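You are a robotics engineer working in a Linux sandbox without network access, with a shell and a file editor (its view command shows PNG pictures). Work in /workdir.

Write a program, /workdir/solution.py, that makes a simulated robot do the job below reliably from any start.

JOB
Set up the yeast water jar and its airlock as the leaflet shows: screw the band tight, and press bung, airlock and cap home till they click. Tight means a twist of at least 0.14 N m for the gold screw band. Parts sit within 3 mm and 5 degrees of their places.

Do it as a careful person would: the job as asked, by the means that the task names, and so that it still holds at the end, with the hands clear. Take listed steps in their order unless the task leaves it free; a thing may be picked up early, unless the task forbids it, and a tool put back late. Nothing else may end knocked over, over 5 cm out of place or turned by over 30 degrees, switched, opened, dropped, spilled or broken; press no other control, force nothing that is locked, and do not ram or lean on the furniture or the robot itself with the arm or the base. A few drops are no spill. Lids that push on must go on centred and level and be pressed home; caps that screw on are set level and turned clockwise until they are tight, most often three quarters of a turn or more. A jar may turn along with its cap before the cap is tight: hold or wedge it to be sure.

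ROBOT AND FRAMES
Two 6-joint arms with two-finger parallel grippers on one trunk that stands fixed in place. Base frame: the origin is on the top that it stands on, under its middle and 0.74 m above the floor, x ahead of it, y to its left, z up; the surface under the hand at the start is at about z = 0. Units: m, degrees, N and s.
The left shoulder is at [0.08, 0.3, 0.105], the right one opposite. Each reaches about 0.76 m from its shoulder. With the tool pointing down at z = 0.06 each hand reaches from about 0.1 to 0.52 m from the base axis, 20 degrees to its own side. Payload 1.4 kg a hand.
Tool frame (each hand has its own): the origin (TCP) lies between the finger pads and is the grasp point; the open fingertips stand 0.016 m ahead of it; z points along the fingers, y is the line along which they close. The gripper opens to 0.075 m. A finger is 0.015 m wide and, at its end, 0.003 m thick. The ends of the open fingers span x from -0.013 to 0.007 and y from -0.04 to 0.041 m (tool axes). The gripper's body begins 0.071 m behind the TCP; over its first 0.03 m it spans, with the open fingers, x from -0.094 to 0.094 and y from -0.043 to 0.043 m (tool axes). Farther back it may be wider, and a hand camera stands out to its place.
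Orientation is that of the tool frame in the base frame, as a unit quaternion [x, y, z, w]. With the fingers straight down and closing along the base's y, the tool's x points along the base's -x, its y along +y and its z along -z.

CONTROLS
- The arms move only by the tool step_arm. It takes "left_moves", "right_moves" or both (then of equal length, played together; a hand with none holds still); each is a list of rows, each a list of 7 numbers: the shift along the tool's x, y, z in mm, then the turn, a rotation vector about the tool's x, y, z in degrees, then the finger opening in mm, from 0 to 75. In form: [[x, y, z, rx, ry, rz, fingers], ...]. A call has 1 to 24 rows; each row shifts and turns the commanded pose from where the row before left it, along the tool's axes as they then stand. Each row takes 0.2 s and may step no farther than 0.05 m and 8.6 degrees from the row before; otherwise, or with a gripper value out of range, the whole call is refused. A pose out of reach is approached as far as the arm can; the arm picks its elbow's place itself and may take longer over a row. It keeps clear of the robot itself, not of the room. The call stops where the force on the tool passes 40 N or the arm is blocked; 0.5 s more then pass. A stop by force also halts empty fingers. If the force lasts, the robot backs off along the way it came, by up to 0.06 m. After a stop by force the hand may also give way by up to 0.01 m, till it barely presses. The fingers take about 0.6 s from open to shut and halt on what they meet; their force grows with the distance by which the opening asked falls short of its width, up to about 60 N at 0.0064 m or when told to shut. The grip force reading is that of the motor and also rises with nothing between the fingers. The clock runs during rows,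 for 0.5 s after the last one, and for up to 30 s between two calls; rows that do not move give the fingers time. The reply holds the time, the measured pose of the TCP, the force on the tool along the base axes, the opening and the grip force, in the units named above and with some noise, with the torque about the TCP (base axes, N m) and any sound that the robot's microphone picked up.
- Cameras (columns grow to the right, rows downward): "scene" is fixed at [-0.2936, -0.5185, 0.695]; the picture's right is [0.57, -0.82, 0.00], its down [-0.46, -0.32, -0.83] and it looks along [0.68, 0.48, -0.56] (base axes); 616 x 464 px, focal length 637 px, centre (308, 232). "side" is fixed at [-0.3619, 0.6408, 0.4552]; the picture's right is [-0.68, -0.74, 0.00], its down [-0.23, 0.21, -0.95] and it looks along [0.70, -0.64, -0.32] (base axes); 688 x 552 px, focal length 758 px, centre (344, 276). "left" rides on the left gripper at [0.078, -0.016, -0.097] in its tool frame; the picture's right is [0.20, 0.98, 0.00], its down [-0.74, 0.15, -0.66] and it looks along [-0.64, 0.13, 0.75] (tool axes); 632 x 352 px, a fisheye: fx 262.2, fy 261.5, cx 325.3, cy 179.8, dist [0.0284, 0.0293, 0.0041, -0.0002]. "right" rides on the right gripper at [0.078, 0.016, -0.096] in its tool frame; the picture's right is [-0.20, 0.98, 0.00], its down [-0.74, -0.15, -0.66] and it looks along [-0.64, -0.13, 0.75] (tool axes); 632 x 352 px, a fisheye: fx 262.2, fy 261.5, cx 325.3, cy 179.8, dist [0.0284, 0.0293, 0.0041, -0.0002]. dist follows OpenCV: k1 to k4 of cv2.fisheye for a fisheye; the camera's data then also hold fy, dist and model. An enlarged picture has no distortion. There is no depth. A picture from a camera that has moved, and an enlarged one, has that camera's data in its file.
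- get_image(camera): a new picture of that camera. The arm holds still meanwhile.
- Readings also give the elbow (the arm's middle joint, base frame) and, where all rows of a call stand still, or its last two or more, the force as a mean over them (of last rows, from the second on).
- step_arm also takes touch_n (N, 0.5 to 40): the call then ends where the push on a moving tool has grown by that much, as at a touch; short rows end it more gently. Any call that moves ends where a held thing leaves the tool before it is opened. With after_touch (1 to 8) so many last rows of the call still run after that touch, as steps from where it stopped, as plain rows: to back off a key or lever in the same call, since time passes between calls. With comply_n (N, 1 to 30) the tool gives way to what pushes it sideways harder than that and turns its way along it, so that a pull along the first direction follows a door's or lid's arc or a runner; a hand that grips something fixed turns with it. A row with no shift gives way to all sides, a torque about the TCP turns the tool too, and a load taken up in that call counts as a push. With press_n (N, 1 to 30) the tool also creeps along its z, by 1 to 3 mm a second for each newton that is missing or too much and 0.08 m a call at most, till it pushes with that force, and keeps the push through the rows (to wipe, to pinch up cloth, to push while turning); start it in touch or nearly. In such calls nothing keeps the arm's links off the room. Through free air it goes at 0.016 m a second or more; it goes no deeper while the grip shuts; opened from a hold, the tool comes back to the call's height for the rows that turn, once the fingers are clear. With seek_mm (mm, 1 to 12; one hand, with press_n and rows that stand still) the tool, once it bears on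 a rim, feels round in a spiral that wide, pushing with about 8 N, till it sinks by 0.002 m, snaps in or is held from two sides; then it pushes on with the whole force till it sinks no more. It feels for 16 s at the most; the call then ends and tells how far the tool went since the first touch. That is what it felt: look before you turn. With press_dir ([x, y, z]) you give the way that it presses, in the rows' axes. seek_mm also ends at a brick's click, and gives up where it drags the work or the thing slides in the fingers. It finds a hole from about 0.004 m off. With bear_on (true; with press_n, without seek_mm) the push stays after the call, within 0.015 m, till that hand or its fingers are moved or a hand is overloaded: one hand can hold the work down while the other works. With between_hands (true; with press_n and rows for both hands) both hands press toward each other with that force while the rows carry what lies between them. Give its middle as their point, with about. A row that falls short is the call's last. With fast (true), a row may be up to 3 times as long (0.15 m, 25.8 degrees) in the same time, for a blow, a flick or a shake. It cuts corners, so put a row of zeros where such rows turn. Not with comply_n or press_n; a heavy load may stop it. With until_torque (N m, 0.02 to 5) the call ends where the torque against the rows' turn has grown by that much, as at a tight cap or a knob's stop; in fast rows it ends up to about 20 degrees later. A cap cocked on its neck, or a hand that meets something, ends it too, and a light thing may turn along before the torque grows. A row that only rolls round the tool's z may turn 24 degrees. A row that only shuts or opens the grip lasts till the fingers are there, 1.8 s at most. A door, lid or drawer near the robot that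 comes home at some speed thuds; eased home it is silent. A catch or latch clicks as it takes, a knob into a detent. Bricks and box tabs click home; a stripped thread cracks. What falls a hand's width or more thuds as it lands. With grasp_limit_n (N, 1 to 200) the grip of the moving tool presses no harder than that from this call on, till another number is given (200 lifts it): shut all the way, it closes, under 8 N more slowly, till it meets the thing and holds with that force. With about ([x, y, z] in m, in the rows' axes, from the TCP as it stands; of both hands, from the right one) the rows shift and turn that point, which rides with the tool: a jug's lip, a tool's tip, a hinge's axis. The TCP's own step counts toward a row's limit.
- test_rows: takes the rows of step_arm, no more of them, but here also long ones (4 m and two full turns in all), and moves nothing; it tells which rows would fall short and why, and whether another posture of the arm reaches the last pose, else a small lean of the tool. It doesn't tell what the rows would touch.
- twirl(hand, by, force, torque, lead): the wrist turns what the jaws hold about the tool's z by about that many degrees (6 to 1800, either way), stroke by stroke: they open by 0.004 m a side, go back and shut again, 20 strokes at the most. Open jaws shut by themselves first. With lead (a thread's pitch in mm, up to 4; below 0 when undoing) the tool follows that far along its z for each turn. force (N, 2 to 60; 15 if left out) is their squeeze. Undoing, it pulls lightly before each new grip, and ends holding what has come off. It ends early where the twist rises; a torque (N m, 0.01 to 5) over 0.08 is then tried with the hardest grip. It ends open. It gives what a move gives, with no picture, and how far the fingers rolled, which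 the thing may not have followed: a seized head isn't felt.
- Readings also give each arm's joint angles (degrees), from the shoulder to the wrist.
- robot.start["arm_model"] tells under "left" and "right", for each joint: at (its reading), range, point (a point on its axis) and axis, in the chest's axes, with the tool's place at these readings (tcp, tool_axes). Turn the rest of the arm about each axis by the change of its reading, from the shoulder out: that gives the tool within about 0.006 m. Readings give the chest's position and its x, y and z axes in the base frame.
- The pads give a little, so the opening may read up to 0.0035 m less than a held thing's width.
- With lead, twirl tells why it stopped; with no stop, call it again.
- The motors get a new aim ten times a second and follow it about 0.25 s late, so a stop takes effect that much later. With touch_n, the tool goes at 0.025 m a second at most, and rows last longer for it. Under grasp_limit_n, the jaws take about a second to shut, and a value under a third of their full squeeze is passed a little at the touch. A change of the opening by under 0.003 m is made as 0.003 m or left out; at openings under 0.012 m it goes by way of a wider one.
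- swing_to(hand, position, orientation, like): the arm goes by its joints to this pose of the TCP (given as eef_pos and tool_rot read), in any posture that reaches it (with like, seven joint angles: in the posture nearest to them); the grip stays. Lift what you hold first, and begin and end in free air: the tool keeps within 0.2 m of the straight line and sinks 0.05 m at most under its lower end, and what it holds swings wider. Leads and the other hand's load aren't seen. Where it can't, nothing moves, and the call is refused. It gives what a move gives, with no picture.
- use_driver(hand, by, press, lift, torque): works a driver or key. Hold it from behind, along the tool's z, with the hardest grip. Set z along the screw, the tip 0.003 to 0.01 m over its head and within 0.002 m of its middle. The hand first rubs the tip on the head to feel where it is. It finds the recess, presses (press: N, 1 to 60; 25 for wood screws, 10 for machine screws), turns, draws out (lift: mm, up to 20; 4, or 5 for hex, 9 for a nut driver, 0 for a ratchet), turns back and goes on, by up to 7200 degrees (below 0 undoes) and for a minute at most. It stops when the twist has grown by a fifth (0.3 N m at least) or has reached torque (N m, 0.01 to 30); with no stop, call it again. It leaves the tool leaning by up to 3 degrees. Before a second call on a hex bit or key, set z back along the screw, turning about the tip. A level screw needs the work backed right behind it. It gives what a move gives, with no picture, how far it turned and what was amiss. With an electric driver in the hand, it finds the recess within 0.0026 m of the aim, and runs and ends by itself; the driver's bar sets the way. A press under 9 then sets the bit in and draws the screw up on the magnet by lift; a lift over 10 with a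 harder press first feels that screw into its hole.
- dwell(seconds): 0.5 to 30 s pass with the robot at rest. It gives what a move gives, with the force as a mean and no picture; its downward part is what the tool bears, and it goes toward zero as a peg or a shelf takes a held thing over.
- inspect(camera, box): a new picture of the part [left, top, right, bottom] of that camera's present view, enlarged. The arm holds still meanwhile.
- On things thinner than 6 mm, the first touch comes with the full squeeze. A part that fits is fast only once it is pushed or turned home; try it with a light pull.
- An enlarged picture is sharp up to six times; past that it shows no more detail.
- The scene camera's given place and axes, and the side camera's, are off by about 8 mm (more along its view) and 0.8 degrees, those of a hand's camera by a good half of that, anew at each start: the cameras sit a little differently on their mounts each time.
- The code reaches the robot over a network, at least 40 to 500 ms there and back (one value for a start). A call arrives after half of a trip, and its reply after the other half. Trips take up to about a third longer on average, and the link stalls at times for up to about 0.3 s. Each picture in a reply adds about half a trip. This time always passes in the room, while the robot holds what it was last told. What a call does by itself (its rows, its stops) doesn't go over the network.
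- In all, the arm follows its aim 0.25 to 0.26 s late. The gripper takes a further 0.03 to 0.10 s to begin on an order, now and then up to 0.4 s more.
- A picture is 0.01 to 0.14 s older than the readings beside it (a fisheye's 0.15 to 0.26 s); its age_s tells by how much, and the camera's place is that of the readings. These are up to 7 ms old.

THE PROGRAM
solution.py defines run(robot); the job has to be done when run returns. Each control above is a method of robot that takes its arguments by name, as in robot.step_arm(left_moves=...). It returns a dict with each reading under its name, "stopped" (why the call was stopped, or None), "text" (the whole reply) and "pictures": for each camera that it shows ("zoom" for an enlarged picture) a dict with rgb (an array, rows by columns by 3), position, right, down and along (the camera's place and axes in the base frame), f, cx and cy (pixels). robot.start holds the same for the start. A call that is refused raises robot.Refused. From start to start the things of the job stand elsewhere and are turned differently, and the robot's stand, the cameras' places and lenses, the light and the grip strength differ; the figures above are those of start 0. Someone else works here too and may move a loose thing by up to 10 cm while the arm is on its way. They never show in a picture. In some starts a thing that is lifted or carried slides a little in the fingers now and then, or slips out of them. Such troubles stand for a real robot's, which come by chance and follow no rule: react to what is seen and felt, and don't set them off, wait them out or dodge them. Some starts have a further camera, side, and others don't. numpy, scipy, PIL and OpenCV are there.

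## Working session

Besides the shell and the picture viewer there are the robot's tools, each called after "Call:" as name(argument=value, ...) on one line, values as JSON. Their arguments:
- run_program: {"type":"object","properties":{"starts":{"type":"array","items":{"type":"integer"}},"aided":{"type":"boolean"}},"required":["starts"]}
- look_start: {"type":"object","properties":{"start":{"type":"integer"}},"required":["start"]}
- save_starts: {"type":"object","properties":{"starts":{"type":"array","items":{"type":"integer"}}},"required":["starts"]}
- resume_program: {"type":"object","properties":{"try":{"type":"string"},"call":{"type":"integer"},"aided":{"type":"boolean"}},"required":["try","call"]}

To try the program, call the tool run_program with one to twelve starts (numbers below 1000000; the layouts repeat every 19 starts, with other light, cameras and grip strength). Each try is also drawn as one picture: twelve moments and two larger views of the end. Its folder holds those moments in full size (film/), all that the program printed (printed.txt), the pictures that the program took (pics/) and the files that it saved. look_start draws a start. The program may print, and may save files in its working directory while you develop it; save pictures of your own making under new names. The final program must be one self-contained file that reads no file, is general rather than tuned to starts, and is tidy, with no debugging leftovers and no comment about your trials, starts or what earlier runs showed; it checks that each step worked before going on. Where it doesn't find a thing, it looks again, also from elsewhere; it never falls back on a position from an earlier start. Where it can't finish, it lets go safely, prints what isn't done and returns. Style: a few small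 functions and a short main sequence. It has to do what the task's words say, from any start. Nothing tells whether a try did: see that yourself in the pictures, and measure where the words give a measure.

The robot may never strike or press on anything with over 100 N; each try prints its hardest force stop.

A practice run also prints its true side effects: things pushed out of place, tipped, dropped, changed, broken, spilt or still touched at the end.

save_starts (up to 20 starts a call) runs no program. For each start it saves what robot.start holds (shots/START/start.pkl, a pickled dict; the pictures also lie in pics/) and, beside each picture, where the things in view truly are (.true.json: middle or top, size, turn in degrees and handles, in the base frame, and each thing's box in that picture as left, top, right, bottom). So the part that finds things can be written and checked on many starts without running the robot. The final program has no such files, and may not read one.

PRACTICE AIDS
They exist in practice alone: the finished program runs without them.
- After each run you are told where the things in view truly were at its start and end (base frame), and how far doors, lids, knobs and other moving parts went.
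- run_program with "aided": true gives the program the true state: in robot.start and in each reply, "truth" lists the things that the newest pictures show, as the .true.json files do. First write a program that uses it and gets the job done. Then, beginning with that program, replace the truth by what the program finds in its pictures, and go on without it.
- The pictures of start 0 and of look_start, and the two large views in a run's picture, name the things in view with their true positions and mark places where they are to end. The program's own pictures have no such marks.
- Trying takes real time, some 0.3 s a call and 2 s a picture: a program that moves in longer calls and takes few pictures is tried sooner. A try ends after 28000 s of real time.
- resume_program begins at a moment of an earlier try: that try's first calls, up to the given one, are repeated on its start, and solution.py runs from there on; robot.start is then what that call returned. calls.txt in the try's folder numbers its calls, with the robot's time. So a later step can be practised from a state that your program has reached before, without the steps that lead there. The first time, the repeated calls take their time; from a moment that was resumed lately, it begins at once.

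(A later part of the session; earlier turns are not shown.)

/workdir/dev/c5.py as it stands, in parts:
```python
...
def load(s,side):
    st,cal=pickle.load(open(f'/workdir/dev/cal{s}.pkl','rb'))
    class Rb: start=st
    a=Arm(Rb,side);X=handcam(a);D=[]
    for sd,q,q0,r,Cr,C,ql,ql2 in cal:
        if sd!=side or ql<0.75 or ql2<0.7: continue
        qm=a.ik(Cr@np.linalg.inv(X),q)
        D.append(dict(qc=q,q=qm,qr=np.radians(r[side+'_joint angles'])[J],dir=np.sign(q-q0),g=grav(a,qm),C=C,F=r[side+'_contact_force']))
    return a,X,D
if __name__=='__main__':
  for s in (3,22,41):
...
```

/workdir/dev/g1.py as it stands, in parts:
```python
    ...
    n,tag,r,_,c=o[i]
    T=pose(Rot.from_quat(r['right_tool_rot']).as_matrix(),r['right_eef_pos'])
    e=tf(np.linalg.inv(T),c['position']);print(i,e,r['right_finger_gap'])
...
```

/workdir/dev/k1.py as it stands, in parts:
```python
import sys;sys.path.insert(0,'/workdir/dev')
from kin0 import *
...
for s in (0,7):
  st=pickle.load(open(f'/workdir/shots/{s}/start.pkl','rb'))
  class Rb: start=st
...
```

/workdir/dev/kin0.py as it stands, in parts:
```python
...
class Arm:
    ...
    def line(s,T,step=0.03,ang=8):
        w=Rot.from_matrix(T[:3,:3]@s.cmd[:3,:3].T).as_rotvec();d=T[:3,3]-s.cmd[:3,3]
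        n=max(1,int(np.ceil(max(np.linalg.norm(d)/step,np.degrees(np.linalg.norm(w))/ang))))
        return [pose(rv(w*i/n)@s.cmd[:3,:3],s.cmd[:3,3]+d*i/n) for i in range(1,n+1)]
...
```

```bash
cd /workdir; cat > dev/kin1.py <<'E'
import numpy as np, pickle
from scipy.spatial.transform import Rotation as Rot
LINKS=np.array([[0,0,0],[.02,0,0],[0,0,.264],[-.06,0,.245],[0,0,.074],[0,0,0]])
AXES=[2,1,1,1,0,2]
TIP=np.array([.044,0,.1663])
def pose(R,p):
    T=np.zeros(np.broadcast_shapes(np.shape(R)[:-2],np.shape(p)[:-1])+(4,4));T[...,:3,:3]=R;T[...,:3,3]=p;T[...,3,3]=1;return T
def turn(axis,a):
    a=np.asarray(a,float);R=np.zeros(a.shape+(3,3));i,j=(axis+1)%3,(axis+2)%3
    R[...,axis,axis]=1;R[...,i,i]=R[...,j,j]=np.cos(a);R[...,j,i]=np.sin(a);R[...,i,j]=-np.sin(a);return R
def chain(q,base):
    out=[base]
    for i in range(6): out.append(out[-1]@pose(turn(AXES[i],q[...,i]),LINKS[i]))
    return out[1:]+[out[-1]@pose(np.eye(3),TIP)]
def jac(q,base):
    F=chain(q,base);A=np.stack([F[i][...,:3,AXES[i]] for i in range(6)],-2);P=np.stack([f[...,:3,3] for f in F[:6]],-2)
    return np.concatenate([np.cross(A,F[6][...,None,:3,3]-P),A],-1).swapaxes(-1,-2)
def ik(T,base):
    T=np.linalg.inv(base)@T;w=T[...,:3,3]-T[...,:3,:3]@TIP
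    q1=np.arctan2(w[...,1],w[...,0]);R=turn(2,-q1)@T[...,:3,:3]
    phi=np.arctan2(R[...,0,2],R[...,2,2]);phi=(phi+np.pi/4)%(2*np.pi)-np.pi/4
    r=np.hypot(w[...,0],w[...,1])-.02-.074*np.sin(phi);z=w[...,2]-.074*np.cos(phi)
    a,b=.264,np.hypot(.06,.245)
    el=np.arccos(np.clip((r*r+z*z-a*a-b*b)/(2*a*b),-1,1))
    q2=np.arctan2(r,z)-np.arctan2(b*np.sin(el),a+b*np.cos(el));q3=el+np.arctan2(.06,.245)
    return np.stack([q1,q2,q3,phi-q2-q3,-np.arcsin(R[...,1,2]),np.arctan2(R[...,1,0],R[...,1,1])],-1)
def down(yaw,tilt): return turn(2,yaw)@turn(1,np.pi-np.asarray(tilt))
def log(A,B): return np.r_[A[:3,3]-B[:3,3],Rot.from_matrix(A[:3,:3]@B[:3,:3].T).as_rotvec()]
def reading(r,side):
    q=np.radians(np.delete(r[side+'_joint angles'],2)-[0,0,0,0,90,0])*([-1,1,1,1,-1,-1] if side=='left' else 1)
    return q,pose(Rot.from_quat(r[side+'_tool_rot']).as_matrix(),r[side+'_eef_pos'])
def base_of(side): return pose(np.eye(3),[.06,.3 if side=='left' else -.3,.105])
def fused(r,side):
    q,T=reading(r,side);B=base_of(side);J=jac(q,B);w=1/np.r_[[8e-5]*3,[1.5e-3]*3]**2
    return q+np.linalg.solve(J.T@(w[:,None]*J)+np.eye(6)/6e-4**2,J.T@(w*log(T,chain(q,B)[6])))
def rows(C,Ts,g):
    out=[]
    for T in Ts:
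        D=np.linalg.inv(C)@T;out.append([float(x) for x in (*(D[:3,3]*1000),*Rot.from_matrix(D[:3,:3]).as_rotvec(degrees=True),g)]);C=T
    return out
if __name__=='__main__':
    np.set_printoptions(linewidth=200,suppress=True,precision=2)
    for s in range(19):
        st=pickle.load(open(f'/workdir/shots/{s}/start.pkl','rb'))
        for side in ('left','right'):
            q,T=reading(st,side);B=base_of(side)
            print(s,st['chest position'],np.degrees(q),np.degrees(ik(T,B)-q),log(T,chain(q,B)[6])*1e3)
E
python3 dev/kin1.py | head -12
cat > solution.py <<'E'
import sys;sys.path.insert(0,'/workdir/dev')
from kin1 import *
S=('left','right');rad=np.radians
def run(robot):
    C={s:reading(robot.start,s)[1] for s in S};B={s:base_of(s) for s in S};L=[]
    def send(tag,qs):
        k={}
        for s in S:
            Ts=chain(np.array(qs[s]),B[s])[6];k[s+'_moves']=rows(C[s],Ts,75);C[s]=Ts[-1]
        r=robot.step_arm(**k);L.append((tag,{s:np.array(qs[s]) for s in S},r))
        if r['stopped'] or 'reach' in r['text']: print(r['text'])
    q={'left':ik(pose(down(0.1,rad(25)),[.42,.3,.2]),B['left']),'right':ik(pose(down(-.1,rad(42)),[.55,-.3,.2]),B['right'])}
    q['right']=ik(pose(down(.5,rad(42)),[.42,-.02,.21]),B['right'])
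    q0={s:ik(C[s],B[s]) for s in S}
    send('go',{s:np.linspace(q0[s],q[s],20) for s in S})
    def rel(tag,d):
        d=rad(np.array(d,float)).reshape(len(d),-1)*np.array([1,1,-1,1,1,1])
        send(tag,{s:q[s]+d for s in S})
        for s in S: q[s]=q[s]+d[-1]
    for i in range(8): rel('still',[0])
    for i in range(36): rel('st+',[.1])
    for i in range(44): rel('st-',[-.1])
    for n in (1,3,8):
        for sg in (1,-1):
            for i in range(4): rel(f'big{n}',list(sg*np.arange(1,n+1)/n*1.5))
    rng=np.random.default_rng(0)
    for A,n,rep in ((2,12,1),(3,12,1),(2,12,2),(3,23,1)):
        for i in range(6):
            d=rng.uniform(-1,1)
            w=np.r_[np.repeat(A*(1-np.arange(n)/n)*(-1)**np.arange(n),rep)[:23],0]*np.ones((6,1))*np.array([[.5],[.8],[1],[1],[.8],[.8]])
            rel(f'dith{A},{n},{rep}',(w+d).T)
    for A in (1,1.5,2,2.5):
        for sg in (1,-1):
            for i in range(4): rel(f'pulse{A*sg}',[A*sg,0])
    pickle.dump(L,open('log.pkl','wb'))
E
```

```text
0 [0.0001, -0.0, 0.105] [-0.6 25.1 76.9 78.7  0.8 -1.1] [-0.05 -0.03  0.02 -0.01  0.01  0.  ] [-0.03 -0.3   0.1  -0.22 -0.43 -0.81]
0 [0.0001, -0.0, 0.105] [ 0.5 26.  73.7 81.6 -0.8  0.9] [ 0.04 -0.02 -0.   -0.03 -0.02  0.09] [ 0.14  0.34  0.07  0.3  -0.85 -0.87]
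1 [-0.0, -0.0, 0.1051] [-0.6 25.  76.9 78.7  0.9 -1.1] [ 0.03  0.05 -0.04 -0.05  0.02  0.08] [ 0.38  0.19 -0.16 -0.45 -0.71 -0.8 ]
1 [-0.0, -0.0, 0.1051] [ 0.5 26.  73.7 81.3 -0.7  1. ] [ 0.03  0.02 -0.08  0.08 -0.   -0.02] [-0.02  0.14  0.23  0.02  0.38  0.84]
2 [0.0001, -0.0001, 0.1049] [-0.6 25.3 76.5 78.8  0.8 -0.8] [ 0.05 -0.05  0.02 -0.01  0.01  0.02] [-0.06  0.28  0.19 -0.16 -0.64  0.44]
2 [0.0001, -0.0001, 0.1049] [ 0.5 25.9 73.8 81.4 -0.9  1. ] [ 0.02  0.02 -0.07  0.09 -0.03 -0.03] [-0.08  0.17  0.23  0.56  0.59  0.88]
3 [0.0001, 0.0001, 0.105] [-11.7  25.   74.   81.4   0.6 -11.4] [-0.06  0.02 -0.01 -0.05 -0.06 -0.01] [ 0.21 -0.21 -0.11  0.86 -0.94 -0.8 ]
3 [0.0001, 0.0001, 0.105] [ 0.5 25.9 73.7 81.4 -0.9  1.1] [-0.03  0.09 -0.11  0.15 -0.03 -0.06] [-0.17 -0.11 -0.02  0.55  2.32  0.62]
4 [-0.0001, 0.0002, 0.1051] [-0.7 25.  76.9 78.5  1.  -1.1] [ 0.   -0.01 -0.05 -0.02 -0.08  0.06] [ 0.26  0.28  0.19  1.34 -1.26 -1.04]
4 [-0.0001, 0.0002, 0.1051] [ 0.4 25.9 73.7 81.5 -0.8  1. ] [ 0.03  0.05 -0.11  0.1  -0.02 -0.  ] [0.04 0.25 0.2  0.28 0.63 0.61]
5 [-0.0001, 0.0002, 0.1051] [-0.7 25.  77.2 78.2  0.7 -0.8] [-0.01  0.05 -0.1   0.09 -0.01 -0.02] [ 0.01 -0.02  0.13  0.13  0.86  0.21]
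5 [-0.0001, 0.0002, 0.1051] [ 0.6 26.  73.5 81.3 -0.7 -0.3] [-0.    0.03  0.   -0.03  0.01 -0.02] [ 0.11 -0.06 -0.17 -0.18  0.    0.38]
```

Call:
run_program(starts=[3], aided=true)

```text
start 3: the program ran to its end; ended at 269 s after 169 calls; force stops 0; side effects: none; picture: runs/009_start3/film.png
truly, at the start (base frame, m): blue jar stand middle [0.3, 0.02, 0.032], turned -90.0 degrees; yeast water jar middle [0.419, 0.35, 0.075], turned 46.0 degrees; green-rimmed raisin strainer middle [0.151, 0.224, 0.027], turned 55.0 degrees; white lid disc middle [0.26, 0.28, 0.022], turned -90.0 degrees; yellow float middle [0.158, -0.029, 0.03], turned -53.0 degrees; gold screw band middle [0.424, 0.053, 0.022], turned 73.0 degrees; rubber bung middle [0.155, 0.07, 0.024], turned -165.0 degrees; clear airlock middle [0.451, -0.173, 0.031], turned -15.0 degrees; blue vent cap middle [0.316, -0.306, 0.018], turned 171.0 degrees; airlock rest middle [0.36, -0.145, 0.023], turned -90.0 degrees; airlock leaflet middle [0.595, -0.22, 0.133], turned -90.0 degrees; airlock board middle [0.32, 0.02, 0.006], turned -90.0 degrees; napkin middle [0.498, -0.616, 0.026], its own corners [[0.425, -0.544, 0.001], [0.481, -0.668, 0.001], [0.45, -0.709, 0.01], [0.64, -0.55, 0.003]], 23% lying open; dark trug handle middle [0.375, 0.64, 0.008], turned -90.0 degrees
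truly, at the end (base frame, m): blue jar stand middle [0.3, 0.02, 0.032], turned -90.0 degrees; yeast water jar middle [0.419, 0.35, 0.075], turned 46.0 degrees; green-rimmed raisin strainer middle [0.151, 0.224, 0.027], turned 55.0 degrees; white lid disc middle [0.26, 0.28, 0.022], turned -90.0 degrees; yellow float middle [0.158, -0.029, 0.03], turned -53.0 degrees; gold screw band middle [0.424, 0.053, 0.022], turned 73.0 degrees; rubber bung middle [0.155, 0.07, 0.024], turned -165.0 degrees; clear airlock middle [0.451, -0.173, 0.031], turned -15.0 degrees; blue vent cap middle [0.316, -0.306, 0.018], turned 171.0 degrees; airlock rest middle [0.36, -0.145, 0.023], turned -90.0 degrees; airlock board middle [0.32, 0.02, 0.006], turned -90.0 degrees; airlock leaflet middle [0.595, -0.22, 0.133], turned -90.0 degrees; dark trug handle middle [0.375, 0.64, 0.008], turned -90.0 degrees; trug middle [0.549, 0.654, 0.065], turned -90.0 degrees
```

```bash
cd /workdir; cat > dev/plot.py <<'E'
import numpy as np,cv2
from PIL import Image
COL=[(200,0,0),(0,150,0),(0,0,220),(200,120,0),(150,0,180),(0,160,170),(0,0,0)]
def plot(series,w=900,h=260,title='',yr=None,x=None):
    im=np.full((h,w,3),255,np.uint8);S=[np.asarray(s,float) for s in series]
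    lo,hi=yr if yr else (min(s.min() for s in S),max(s.max() for s in S));hi+=1e-9
    st=10**np.floor(np.log10((hi-lo)/2.5));st*=2 if (hi-lo)/st>12 else 1
    Y=lambda v:(h-8-(v-lo)/(hi-lo)*(h-16)).astype(int)
    for g in np.arange(np.ceil(lo/st)*st,hi,st):
        y=int(Y(np.array(g)));cv2.line(im,(0,y),(w,y),(220,220,220));cv2.putText(im,f'{g:.3g}',(0,y),0,.35,(0,0,0))
    for k,s in enumerate(S):
        xs=np.arange(len(s)) if x is None else np.asarray(x)
        X=(30+(xs-xs.min())/max(1e-9,np.ptp(xs))*(w-35)).astype(int);P=np.c_[X,Y(s)].astype(np.int32)
        cv2.polylines(im,[P],False,COL[k%7],1,cv2.LINE_AA)
        for p in P: cv2.circle(im,tuple(int(v) for v in p),1,COL[k%7],-1)
    cv2.putText(im,title,(40,12),0,.45,(0,0,0));return im
def save(ims,path='/workdir/pics/w.png',cols=2):
    while len(ims)%cols: ims.append(ims[0]*0)
    Image.fromarray(np.vstack([np.hstack(ims[i:i+cols]) for i in range(0,len(ims),cols)])).save(path)
E
cat > dev/s1.py <<'E'
import sys;sys.path.insert(0,'/workdir/dev')
from kin1 import *
from plot import *
np.set_printoptions(linewidth=200,suppress=True,precision=2)
L=pickle.load(open('/workdir/runs/009_start3/log.pkl','rb'))
ims=[]
for j in range(6):
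  for s in ('left','right'):
    q=np.degrees([fused(r,s) for t,c,r in L]);qc=np.degrees([c[s][-1] for t,c,r in L])
    ims.append(plot([(qc-qc[0])[:,j],(q-qc[0])[:,j],(qc-q)[:,j]],title=f'{s} j{j+1}',h=230))
    if j==0: print(np.std([r[s+'_eef_pos'] for t,c,r in L[3:9]],0)*1e3,np.std(q[3:9],0))
save(ims)
print([(i,t) for i,(t,c,r) in enumerate(L) if t!=L[i-1][0]])
E
python3 dev/s1.py
```

```text
[0.04 0.13 0.09] [0.02 0.   0.03 0.02 0.   0.  ]
[0.1  0.05 0.05] [0.   0.03 0.05 0.03 0.   0.  ]
[(0, 'go'), (1, 'still'), (9, 'st+'), (45, 'st-'), (89, 'big1'), (97, 'big3'), (105, 'big8'), (113, 'dith2,12,1'), (119, 'dith3,12,1'), (125, 'dith2,12,2'), (131, 'dith3,23,1'), (137, 'pulse1'), (141, 'pulse-1'), (145, 'pulse1.5'), (149, 'pulse-1.5'), (153, 'pulse2'), (157, 'pulse-2'), (161, 'pulse2.5'), (165, 'pulse-2.5')]
```

View /workdir/pics/w.png

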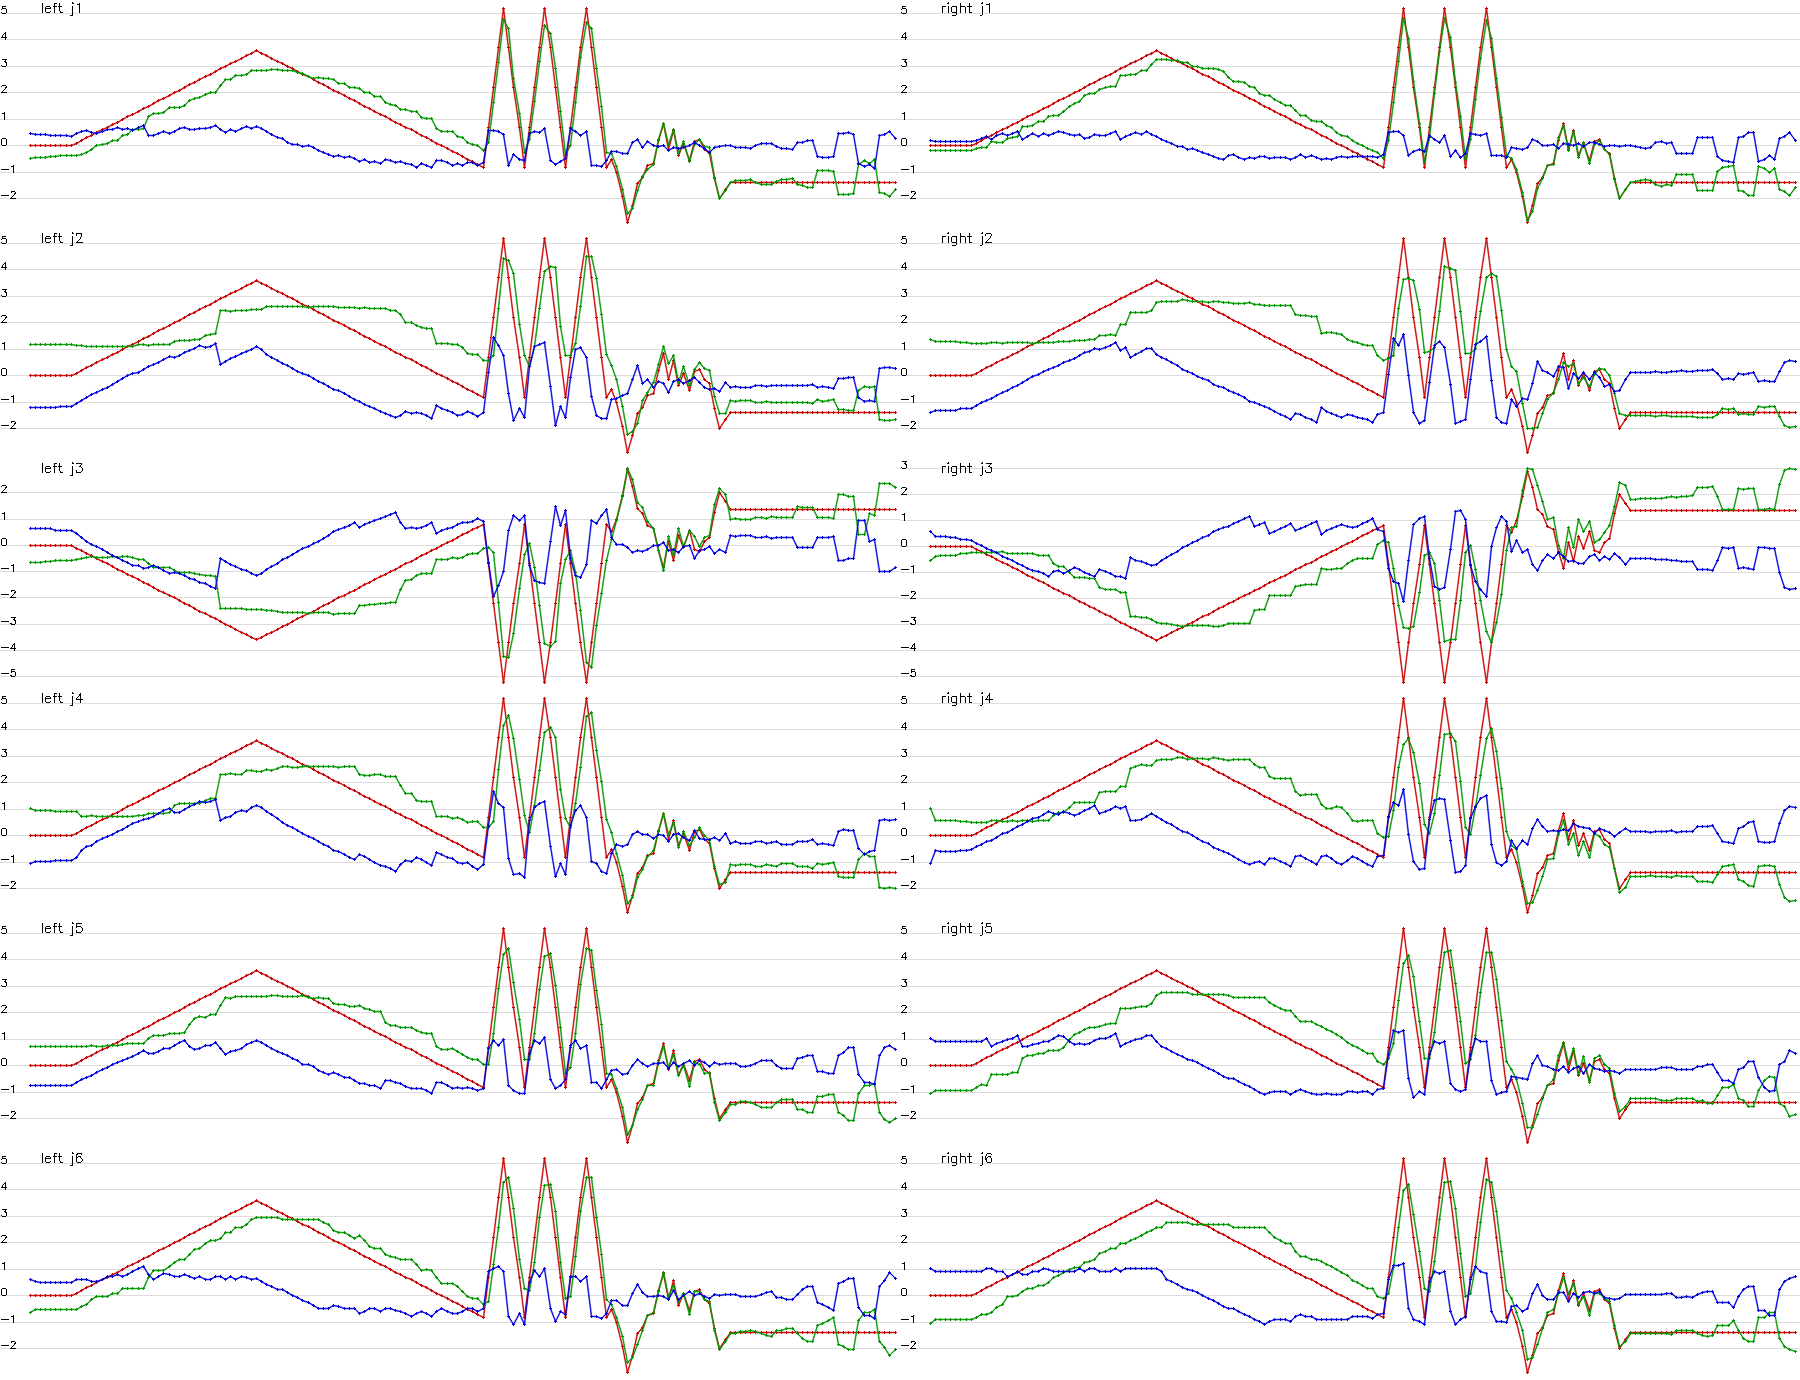

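```bash
cd /workdir; cat > dev/s2.py <<'E'
import sys;sys.path.insert(0,'/workdir/dev')
from kin1 import *
np.set_printoptions(linewidth=200,suppress=True,precision=2)
L=pickle.load(open('/workdir/runs/009_start3/log.pkl','rb'))
for s in ('left','right'):
    q=np.degrees([fused(r,s) for t,c,r in L]);qc=np.degrees([c[s][-1] for t,c,r in L])
    P=np.array([r[s+'_eef_pos'] for t,c,r in L])*1e3;Pc=chain(np.radians(qc),base_of(s))[6][:,:3,3]*1e3
    for a in (113,119,125,131):
        print(s,L[a][0],'lag',(qc-q)[a:a+6].mean(0),(qc-q)[a+1:a+6].std(0),'pos',(P-Pc)[a:a+6].mean(0),(P-Pc)[a+1:a+6].std(0))
    for i in range(137,169):
        if i%4 in (1,2): print(L[i][0],'lag',(qc-q)[i-1],'got',q[i]-q[i-1])
print(np.diff([r['time_s'] for t,c,r in L[:12]]))
E
python3 dev/s2.py
```

```text
left dith2,12,1 lag [-0.11 -0.49 -0.03 -0.24 -0.11 -0.1 ] [0.23 0.47 0.13 0.23 0.21 0.29] pos [-0.25  0.44 -3.35] [0.23 1.05 2.53]
left dith3,12,1 lag [-0.01 -0.33 -0.08 -0.03  0.04 -0.01] [0.11 0.18 0.12 0.1  0.07 0.05] pos [ 0.19  0.21 -2.37] [0.46 0.67 1.44]
left dith2,12,2 lag [-0.01 -0.19 -0.19  0.    0.11  0.04] [0.07 0.07 0.18 0.14 0.09 0.1 ] pos [-0.25  0.37 -2.11] [0.2  0.47 0.54]
left dith3,23,1 lag [-0.07 -0.45 -0.1  -0.12  0.08  0.01] [0.09 0.12 0.25 0.12 0.06 0.06] pos [-0.03  0.65 -3.32] [0.35 0.5  1.42]
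pulse1 lag [-0.   -0.42  0.36 -0.28  0.1   0.06] got [ 0.07 -0.02  0.03 -0.05  0.01  0.01]
pulse1 lag [-0.07 -0.4   0.33 -0.23  0.08  0.05] got [ 0.    0.02 -0.04  0.05  0.09  0.08]
pulse-1 lag [-0.1  -0.42  0.37 -0.28  0.   -0.04] got [-0.13 -0.06  0.05 -0.07 -0.09 -0.02]
pulse-1 lag [ 0.03 -0.37  0.31 -0.21  0.09 -0.03] got [-0.07  0.    0.01  0.01 -0.1  -0.09]
pulse1.5 lag [ 0.1  -0.37  0.28 -0.23  0.2   0.15] got [ 0.11  0.01 -0.01 -0.01  0.19  0.2 ]
pulse1.5 lag [-0.01 -0.37  0.29 -0.22  0.01 -0.05] got [ 0.08 -0.   -0.    0.1   0.1   0.01]
pulse-1.5 lag [-0.12 -0.37  0.29 -0.32 -0.08 -0.15] got [-0.23 -0.02  0.39 -0.09 -0.38 -0.21]
pulse-1.5 lag [ 0.11 -0.35 -0.1  -0.22  0.29  0.07] got [-0.01  0.01 -0.01 -0.01 -0.   -0.19]
pulse2 lag [ 0.2  -0.34 -0.09 -0.13  0.4   0.36] got [ 0.62  0.12 -0.4   0.19  0.6   0.6 ]
pulse2 lag [-0.42 -0.46  0.31 -0.32 -0.2  -0.24] got [ 0.   -0.04  0.02 -0.03  0.    0.1 ]
pulse-2 lag [-0.4  -0.47  0.34 -0.37 -0.3  -0.54] got [-0.88 -0.37  0.9  -0.53 -0.7  -0.99]
pulse-2 lag [ 0.48 -0.1  -0.56  0.16  0.4   0.46] got [ 0.02 -0.01  0.01 -0.07 -0.11 -0.09]
pulse2.5 lag [ 0.44 -0.07 -0.49  0.2   0.68  0.65] got [ 1.12  0.72 -1.44  0.66  0.99  1.09]
pulse2.5 lag [-0.68 -0.8   0.94 -0.46 -0.31 -0.44] got [0.11 0.15 0.   0.23 0.3  0.3 ]
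pulse-2.5 lag [-0.85 -0.98  0.23 -0.57 -0.69 -0.85] got [-1.24 -1.25  1.23 -1.14 -1.09 -1.2 ]
pulse-2.5 lag [ 0.39  0.27 -0.99  0.57  0.4   0.36] got [-0.06 -0.04  0.01 -0.03 -0.27 -0.21]
right dith2,12,1 lag [ 0.01 -0.59 -0.32 -0.04 -0.23 -0.22] [0.15 0.61 0.41 0.4  0.37 0.37] pos [ 0.42 -0.4  -6.63] [0.54 0.76 2.99]
right dith3,12,1 lag [ 0.02  0.08 -0.41  0.22 -0.09 -0.04] [0.06 0.31 0.12 0.03 0.09 0.15] pos [-0.1  -0.6  -1.53] [0.4  0.34 3.02]
right dith2,12,2 lag [ 0.06  0.02 -0.51  0.29 -0.1   0.09] [0.06 0.11 0.13 0.09 0.11 0.08] pos [ 0.24 -0.86 -2.51] [0.33 0.35 1.03]
right dith3,23,1 lag [ 0.01 -0.32 -0.46  0.15 -0.19 -0.04] [0.02 0.26 0.14 0.1  0.05 0.08] pos [ 0.28 -0.51 -5.05] [0.38 0.28 1.79]
pulse1 lag [ 0.02  0.11 -0.45  0.16 -0.14  0.06] got [ 0.05  0.    0.   -0.01  0.01  0.  ]
pulse1 lag [-0.03  0.11 -0.45  0.17 -0.15  0.06] got [ 0.03 -0.    0.    0.   -0.01  0.01]
pulse-1 lag [-0.05  0.12 -0.48  0.14 -0.15  0.06] got [-0.16 -0.03  0.01 -0.02 -0.01  0.  ]
pulse-1 lag [ 0.11  0.15 -0.49  0.17 -0.14  0.06] got [-0.04  0.01  0.   -0.   -0.08 -0.01]
pulse1.5 lag [ 0.13  0.17 -0.55  0.2  -0.06  0.07] got [ 0.41  0.02 -0.03  0.06  0.09  0.12]
pulse1.5 lag [-0.29  0.15 -0.52  0.14 -0.15 -0.04] got [ 0.   -0.03  0.04 -0.04  0.    0.  ]
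pulse-1.5 lag [-0.29  0.18 -0.57  0.18 -0.15 -0.04] got [-0.6  -0.01  0.32 -0.17 -0.11 -0.1 ]
pulse-1.5 lag [ 0.32  0.19 -0.89  0.35 -0.04  0.06] got [ 0.01  0.   -0.    0.    0.01 -0.09]
pulse2 lag [ 0.33  0.22 -0.94  0.38  0.04  0.15] got [ 0.74  0.13 -0.41  0.28  0.28  0.39]
pulse2 lag [-0.41  0.1  -0.53  0.1  -0.24 -0.24] got [ 0.15  0.22 -0.47  0.32  0.31  0.  ]
pulse-2 lag [-0.63 -0.13 -0.05 -0.3  -0.66 -0.45] got [-0.95 -0.21  0.79 -0.6  -0.53 -0.4 ]
pulse-2 lag [ 0.32  0.08 -0.84  0.3  -0.14 -0.04] got [-0.03  0.02 -0.04 -0.05 -0.09 -0.3 ]
pulse2.5 lag [ 0.51  0.11 -0.87  0.55  0.18  0.35] got [ 1.11  0.31 -0.82  0.76  0.63  0.89]
pulse2.5 lag [-0.6  -0.21 -0.05 -0.21 -0.45 -0.54] got [-0.09 -0.02  0.01  0.03  0.37 -0.  ]
pulse-2.5 lag [-0.52 -0.22 -0.07 -0.23 -0.93 -0.74] got [-0.81 -0.39  0.93 -0.69 -1.   -0.99]
pulse-2.5 lag [ 0.29  0.16 -0.99  0.46  0.07  0.26] got [-0.07 -0.36  0.57 -0.5  -0.08 -0.3 ]
[0.9 1.  0.9 0.9 1.  0.9 1.  0.9 1.  0.9 0.9]
```

```bash
cd /workdir; python3 - <<'E'
import json,glob
for f in sorted(glob.glob('shots/0/pics/*.true.json'))[:4]:
    d=json.load(open(f))
    if 'scene' in f:
        print({k:v for k,v in d.items() if k!='things'})
        for t in d['things']: print(t)
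for s in (15,18,17,1):
  seen=set()
  for f in sorted(glob.glob(f'shots/{s}/pics/*.true.json')):
    for t in json.load(open(f))['things']:
        if t['name'] not in seen and (t['name'] in ('picket fence','slotted drying block','small tower storey','trug','napkin','dark trug handle') or t.get('tilt',0)>5): print(s,{k:v for k,v in t.items() if k in ('name','centre','size','yaw','tilt')});seen.add(t['name'])
E
ls start0/pics shots/0/pics
```

```text
{'time_s': 0.0}
{'name': 'blue jar stand', 'centre': [0.335, 0.037, 0.032], 'size': [0.13, 0.13, 0.04], 'yaw': 177.0, 'tilt': 0, 'foot_top_z': [0.012, 0.052], 'box': [202, 250, 309, 333]}
{'name': 'yeast water jar', 'centre': [0.444, 0.188, 0.075], 'size': [0.058, 0.058, 0.126], 'yaw': 178.0, 'tilt': 0, 'foot_top_z': [0.012, 0.138], 'box': [207, 177, 251, 250]}
{'name': 'green-rimmed raisin strainer', 'centre': [0.225, 0.233, 0.027], 'size': [0.046, 0.046, 0.029], 'yaw': -21.0, 'tilt': 0, 'foot_top_z': [0.012, 0.041], 'box': [110, 269, 139, 296]}
{'name': 'white lid disc', 'centre': [0.31, 0.33, 0.022], 'size': [0.046, 0.046, 0.02], 'yaw': -90.0, 'tilt': 0, 'foot_top_z': [0.012, 0.032], 'box': [114, 236, 139, 253]}
{'name': 'yellow float', 'centre': [0.25, -0.186, 0.03], 'size': [0.024, 0.024, 0.035], 'yaw': -43.0, 'tilt': 0, 'foot_top_z': [0.012, 0.047], 'box': [331, 364, 348, 393]}
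{'name': 'gold screw band', 'centre': [0.385, 0.278, 0.022], 'size': [0.057, 0.057, 0.02], 'yaw': -8.0, 'tilt': 0, 'foot_top_z': [0.012, 0.033], 'box': [159, 222, 190, 247]}
{'name': 'rubber bung', 'centre': [0.212, 0.076, 0.024], 'size': [0.028, 0.028, 0.023], 'yaw': -100.0, 'tilt': 0, 'foot_top_z': [0.012, 0.035], 'box': [177, 314, 196, 333]}
{'name': 'clear airlock', 'centre': [0.344, -0.156, 0.031], 'size': [0.038, 0.038, 0.075], 'yaw': 12.0, 'tilt': 90, 'foot_top_z': [0.012, 0.05], 'box': [337, 316, 363, 357]}
{'name': 'blue vent cap', 'centre': [0.344, -0.229, 0.018], 'size': [0.045, 0.045, 0.012], 'yaw': -39.0, 'tilt': 0, 'foot_top_z': [0.012, 0.024], 'box': [404, 352, 414, 371]}
{'name': 'airlock rest', 'centre': [0.41, -0.095, 0.023], 'size': [0.07, 0.07, 0.022], 'yaw': -90.0, 'tilt': 0, 'foot_top_z': [0.012, 0.034], 'box': [318, 277, 368, 323]}
{'name': 'airlock board', 'centre': [0.37, 0.07, 0.006], 'size': [0.84, 0.34, 0.012], 'yaw': -90.0, 'tilt': 0, 'foot_top_z': [0.0, 0.012], 'box': [46, 179, 522, 464]}
{'name': 'airlock leaflet', 'centre': [0.645, -0.17, 0.133], 'size': [0.42, 0.193, 0.265], 'yaw': -90.0, 'tilt': 0, 'foot_top_z': [0.0, 0.265], 'box': [326, 91, 608, 331]}
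{'name': 'napkin', 'centre': [0.548, -0.566, 0.026], 'corners': [[0.467, -0.635, 0.035], [0.609, -0.662, 0.004], [0.69, -0.5, 0.003], [0.479, -0.483, 0.011]], 'top_z': 0.079, 'own_corners': [[0.475, -0.494, 0.001], [0.531, -0.618, 0.001], [0.5, -0.659, 0.01], [0.69, -0.5, 0.003]], 'lies_open': 0.23, 'box': [597, 351, 616, 394]}
{'name': 'dark trug handle', 'centre': [0.425, 0.69, 0.008], 'size': [0.314, 0.024, 0.016], 'yaw': -90.0, 'tilt': 0, 'foot_top_z': [0.0, 0.016], 'box': [56, 167, 108, 198]}
{'name': 'trug', 'centre': [0.593, 0.667, 0.065], 'size': [0.3, 0.262, 0.129], 'yaw': -93.0, 'tilt': 0, 'foot_top_z': [0.0, 0.129], 'box': [60, 93, 192, 189]}
15 {'name': 'clear airlock', 'centre': [0.506, -0.106, 0.031], 'size': [0.038, 0.038, 0.075], 'yaw': 53.0, 'tilt': 90}
15 {'name': 'dark trug handle', 'centre': [0.425, 0.64, 0.008], 'size': [0.314, 0.024, 0.016], 'yaw': -90.0, 'tilt': 0}
15 {'name': 'napkin', 'centre': [0.548, -0.616, 0.026]}
15 {'name': 'picket fence', 'centre': [0.269, 0.255, -0.242], 'size': [0.062, 0.008, 0.043], 'yaw': -90.0, 'tilt': 0}
15 {'name': 'slotted drying block', 'centre': [0.295, 0.31, -0.262], 'size': [0.21, 0.2, 0.014], 'yaw': -90.0, 'tilt': 0}
18 {'name': 'yellow float', 'centre': [0.129, 0.014, 0.012], 'size': [0.024, 0.024, 0.035], 'yaw': 95.0, 'tilt': 89}
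18 {'name': 'clear airlock', 'centre': [0.435, -0.28, 0.031], 'size': [0.038, 0.038, 0.075], 'yaw': -117.0, 'tilt': 90}
18 {'name': 'napkin', 'centre': [0.498, -0.616, 0.026]}
18 {'name': 'dark trug handle', 'centre': [0.375, 0.64, 0.008], 'size': [0.314, 0.024, 0.016], 'yaw': -90.0, 'tilt': 0}
18 {'name': 'trug', 'centre': [0.542, 0.63, 0.065], 'size': [0.3, 0.262, 0.129], 'yaw': -89.0, 'tilt': 0}
18 {'name': 'small tower storey', 'centre': [0.17, -0.252, -0.248], 'size': [0.056, 0.056, 0.041], 'yaw': -90.0, 'tilt': 0}
17 {'name': 'clear airlock', 'centre': [0.377, 0.069, 0.041], 'size': [0.038, 0.038, 0.075], 'yaw': 10.0, 'tilt': 44}
17 {'name': 'napkin', 'centre': [0.548, -0.466, 0.026]}
1 {'name': 'yellow float', 'centre': [0.175, 0.042, 0.012], 'size': [0.024, 0.024, 0.035], 'yaw': -90.0, 'tilt': 90}
1 {'name': 'clear airlock', 'centre': [0.44, -0.038, 0.031], 'size': [0.038, 0.038, 0.075], 'yaw': -11.0, 'tilt': 90}
1 {'name': 'napkin', 'centre': [0.548, -0.566, 0.026]}
1 {'name': 'dark trug handle', 'centre': [0.425, 0.69, 0.008], 'size': [0.314, 0.024, 0.016], 'yaw': -90.0, 'tilt': 0}
1 {'name': 'trug', 'centre': [0.593, 0.683, 0.065], 'size': [0.3, 0.262, 0.129], 'yaw': -94.0, 'tilt': 0}
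shots/0/pics:
000_left.json
000_left.png
000_left.true.json
000_right.json
000_right.png
000_right.true.json
000_scene.json
000_scene.png
000_scene.true.json
000_side.json
000_side.png
000_side.true.json

start0/pics:
000_left.json
000_left.png
000_right.json
000_right.png
000_scene.json
000_scene.png
000_side.json
000_side.png
```

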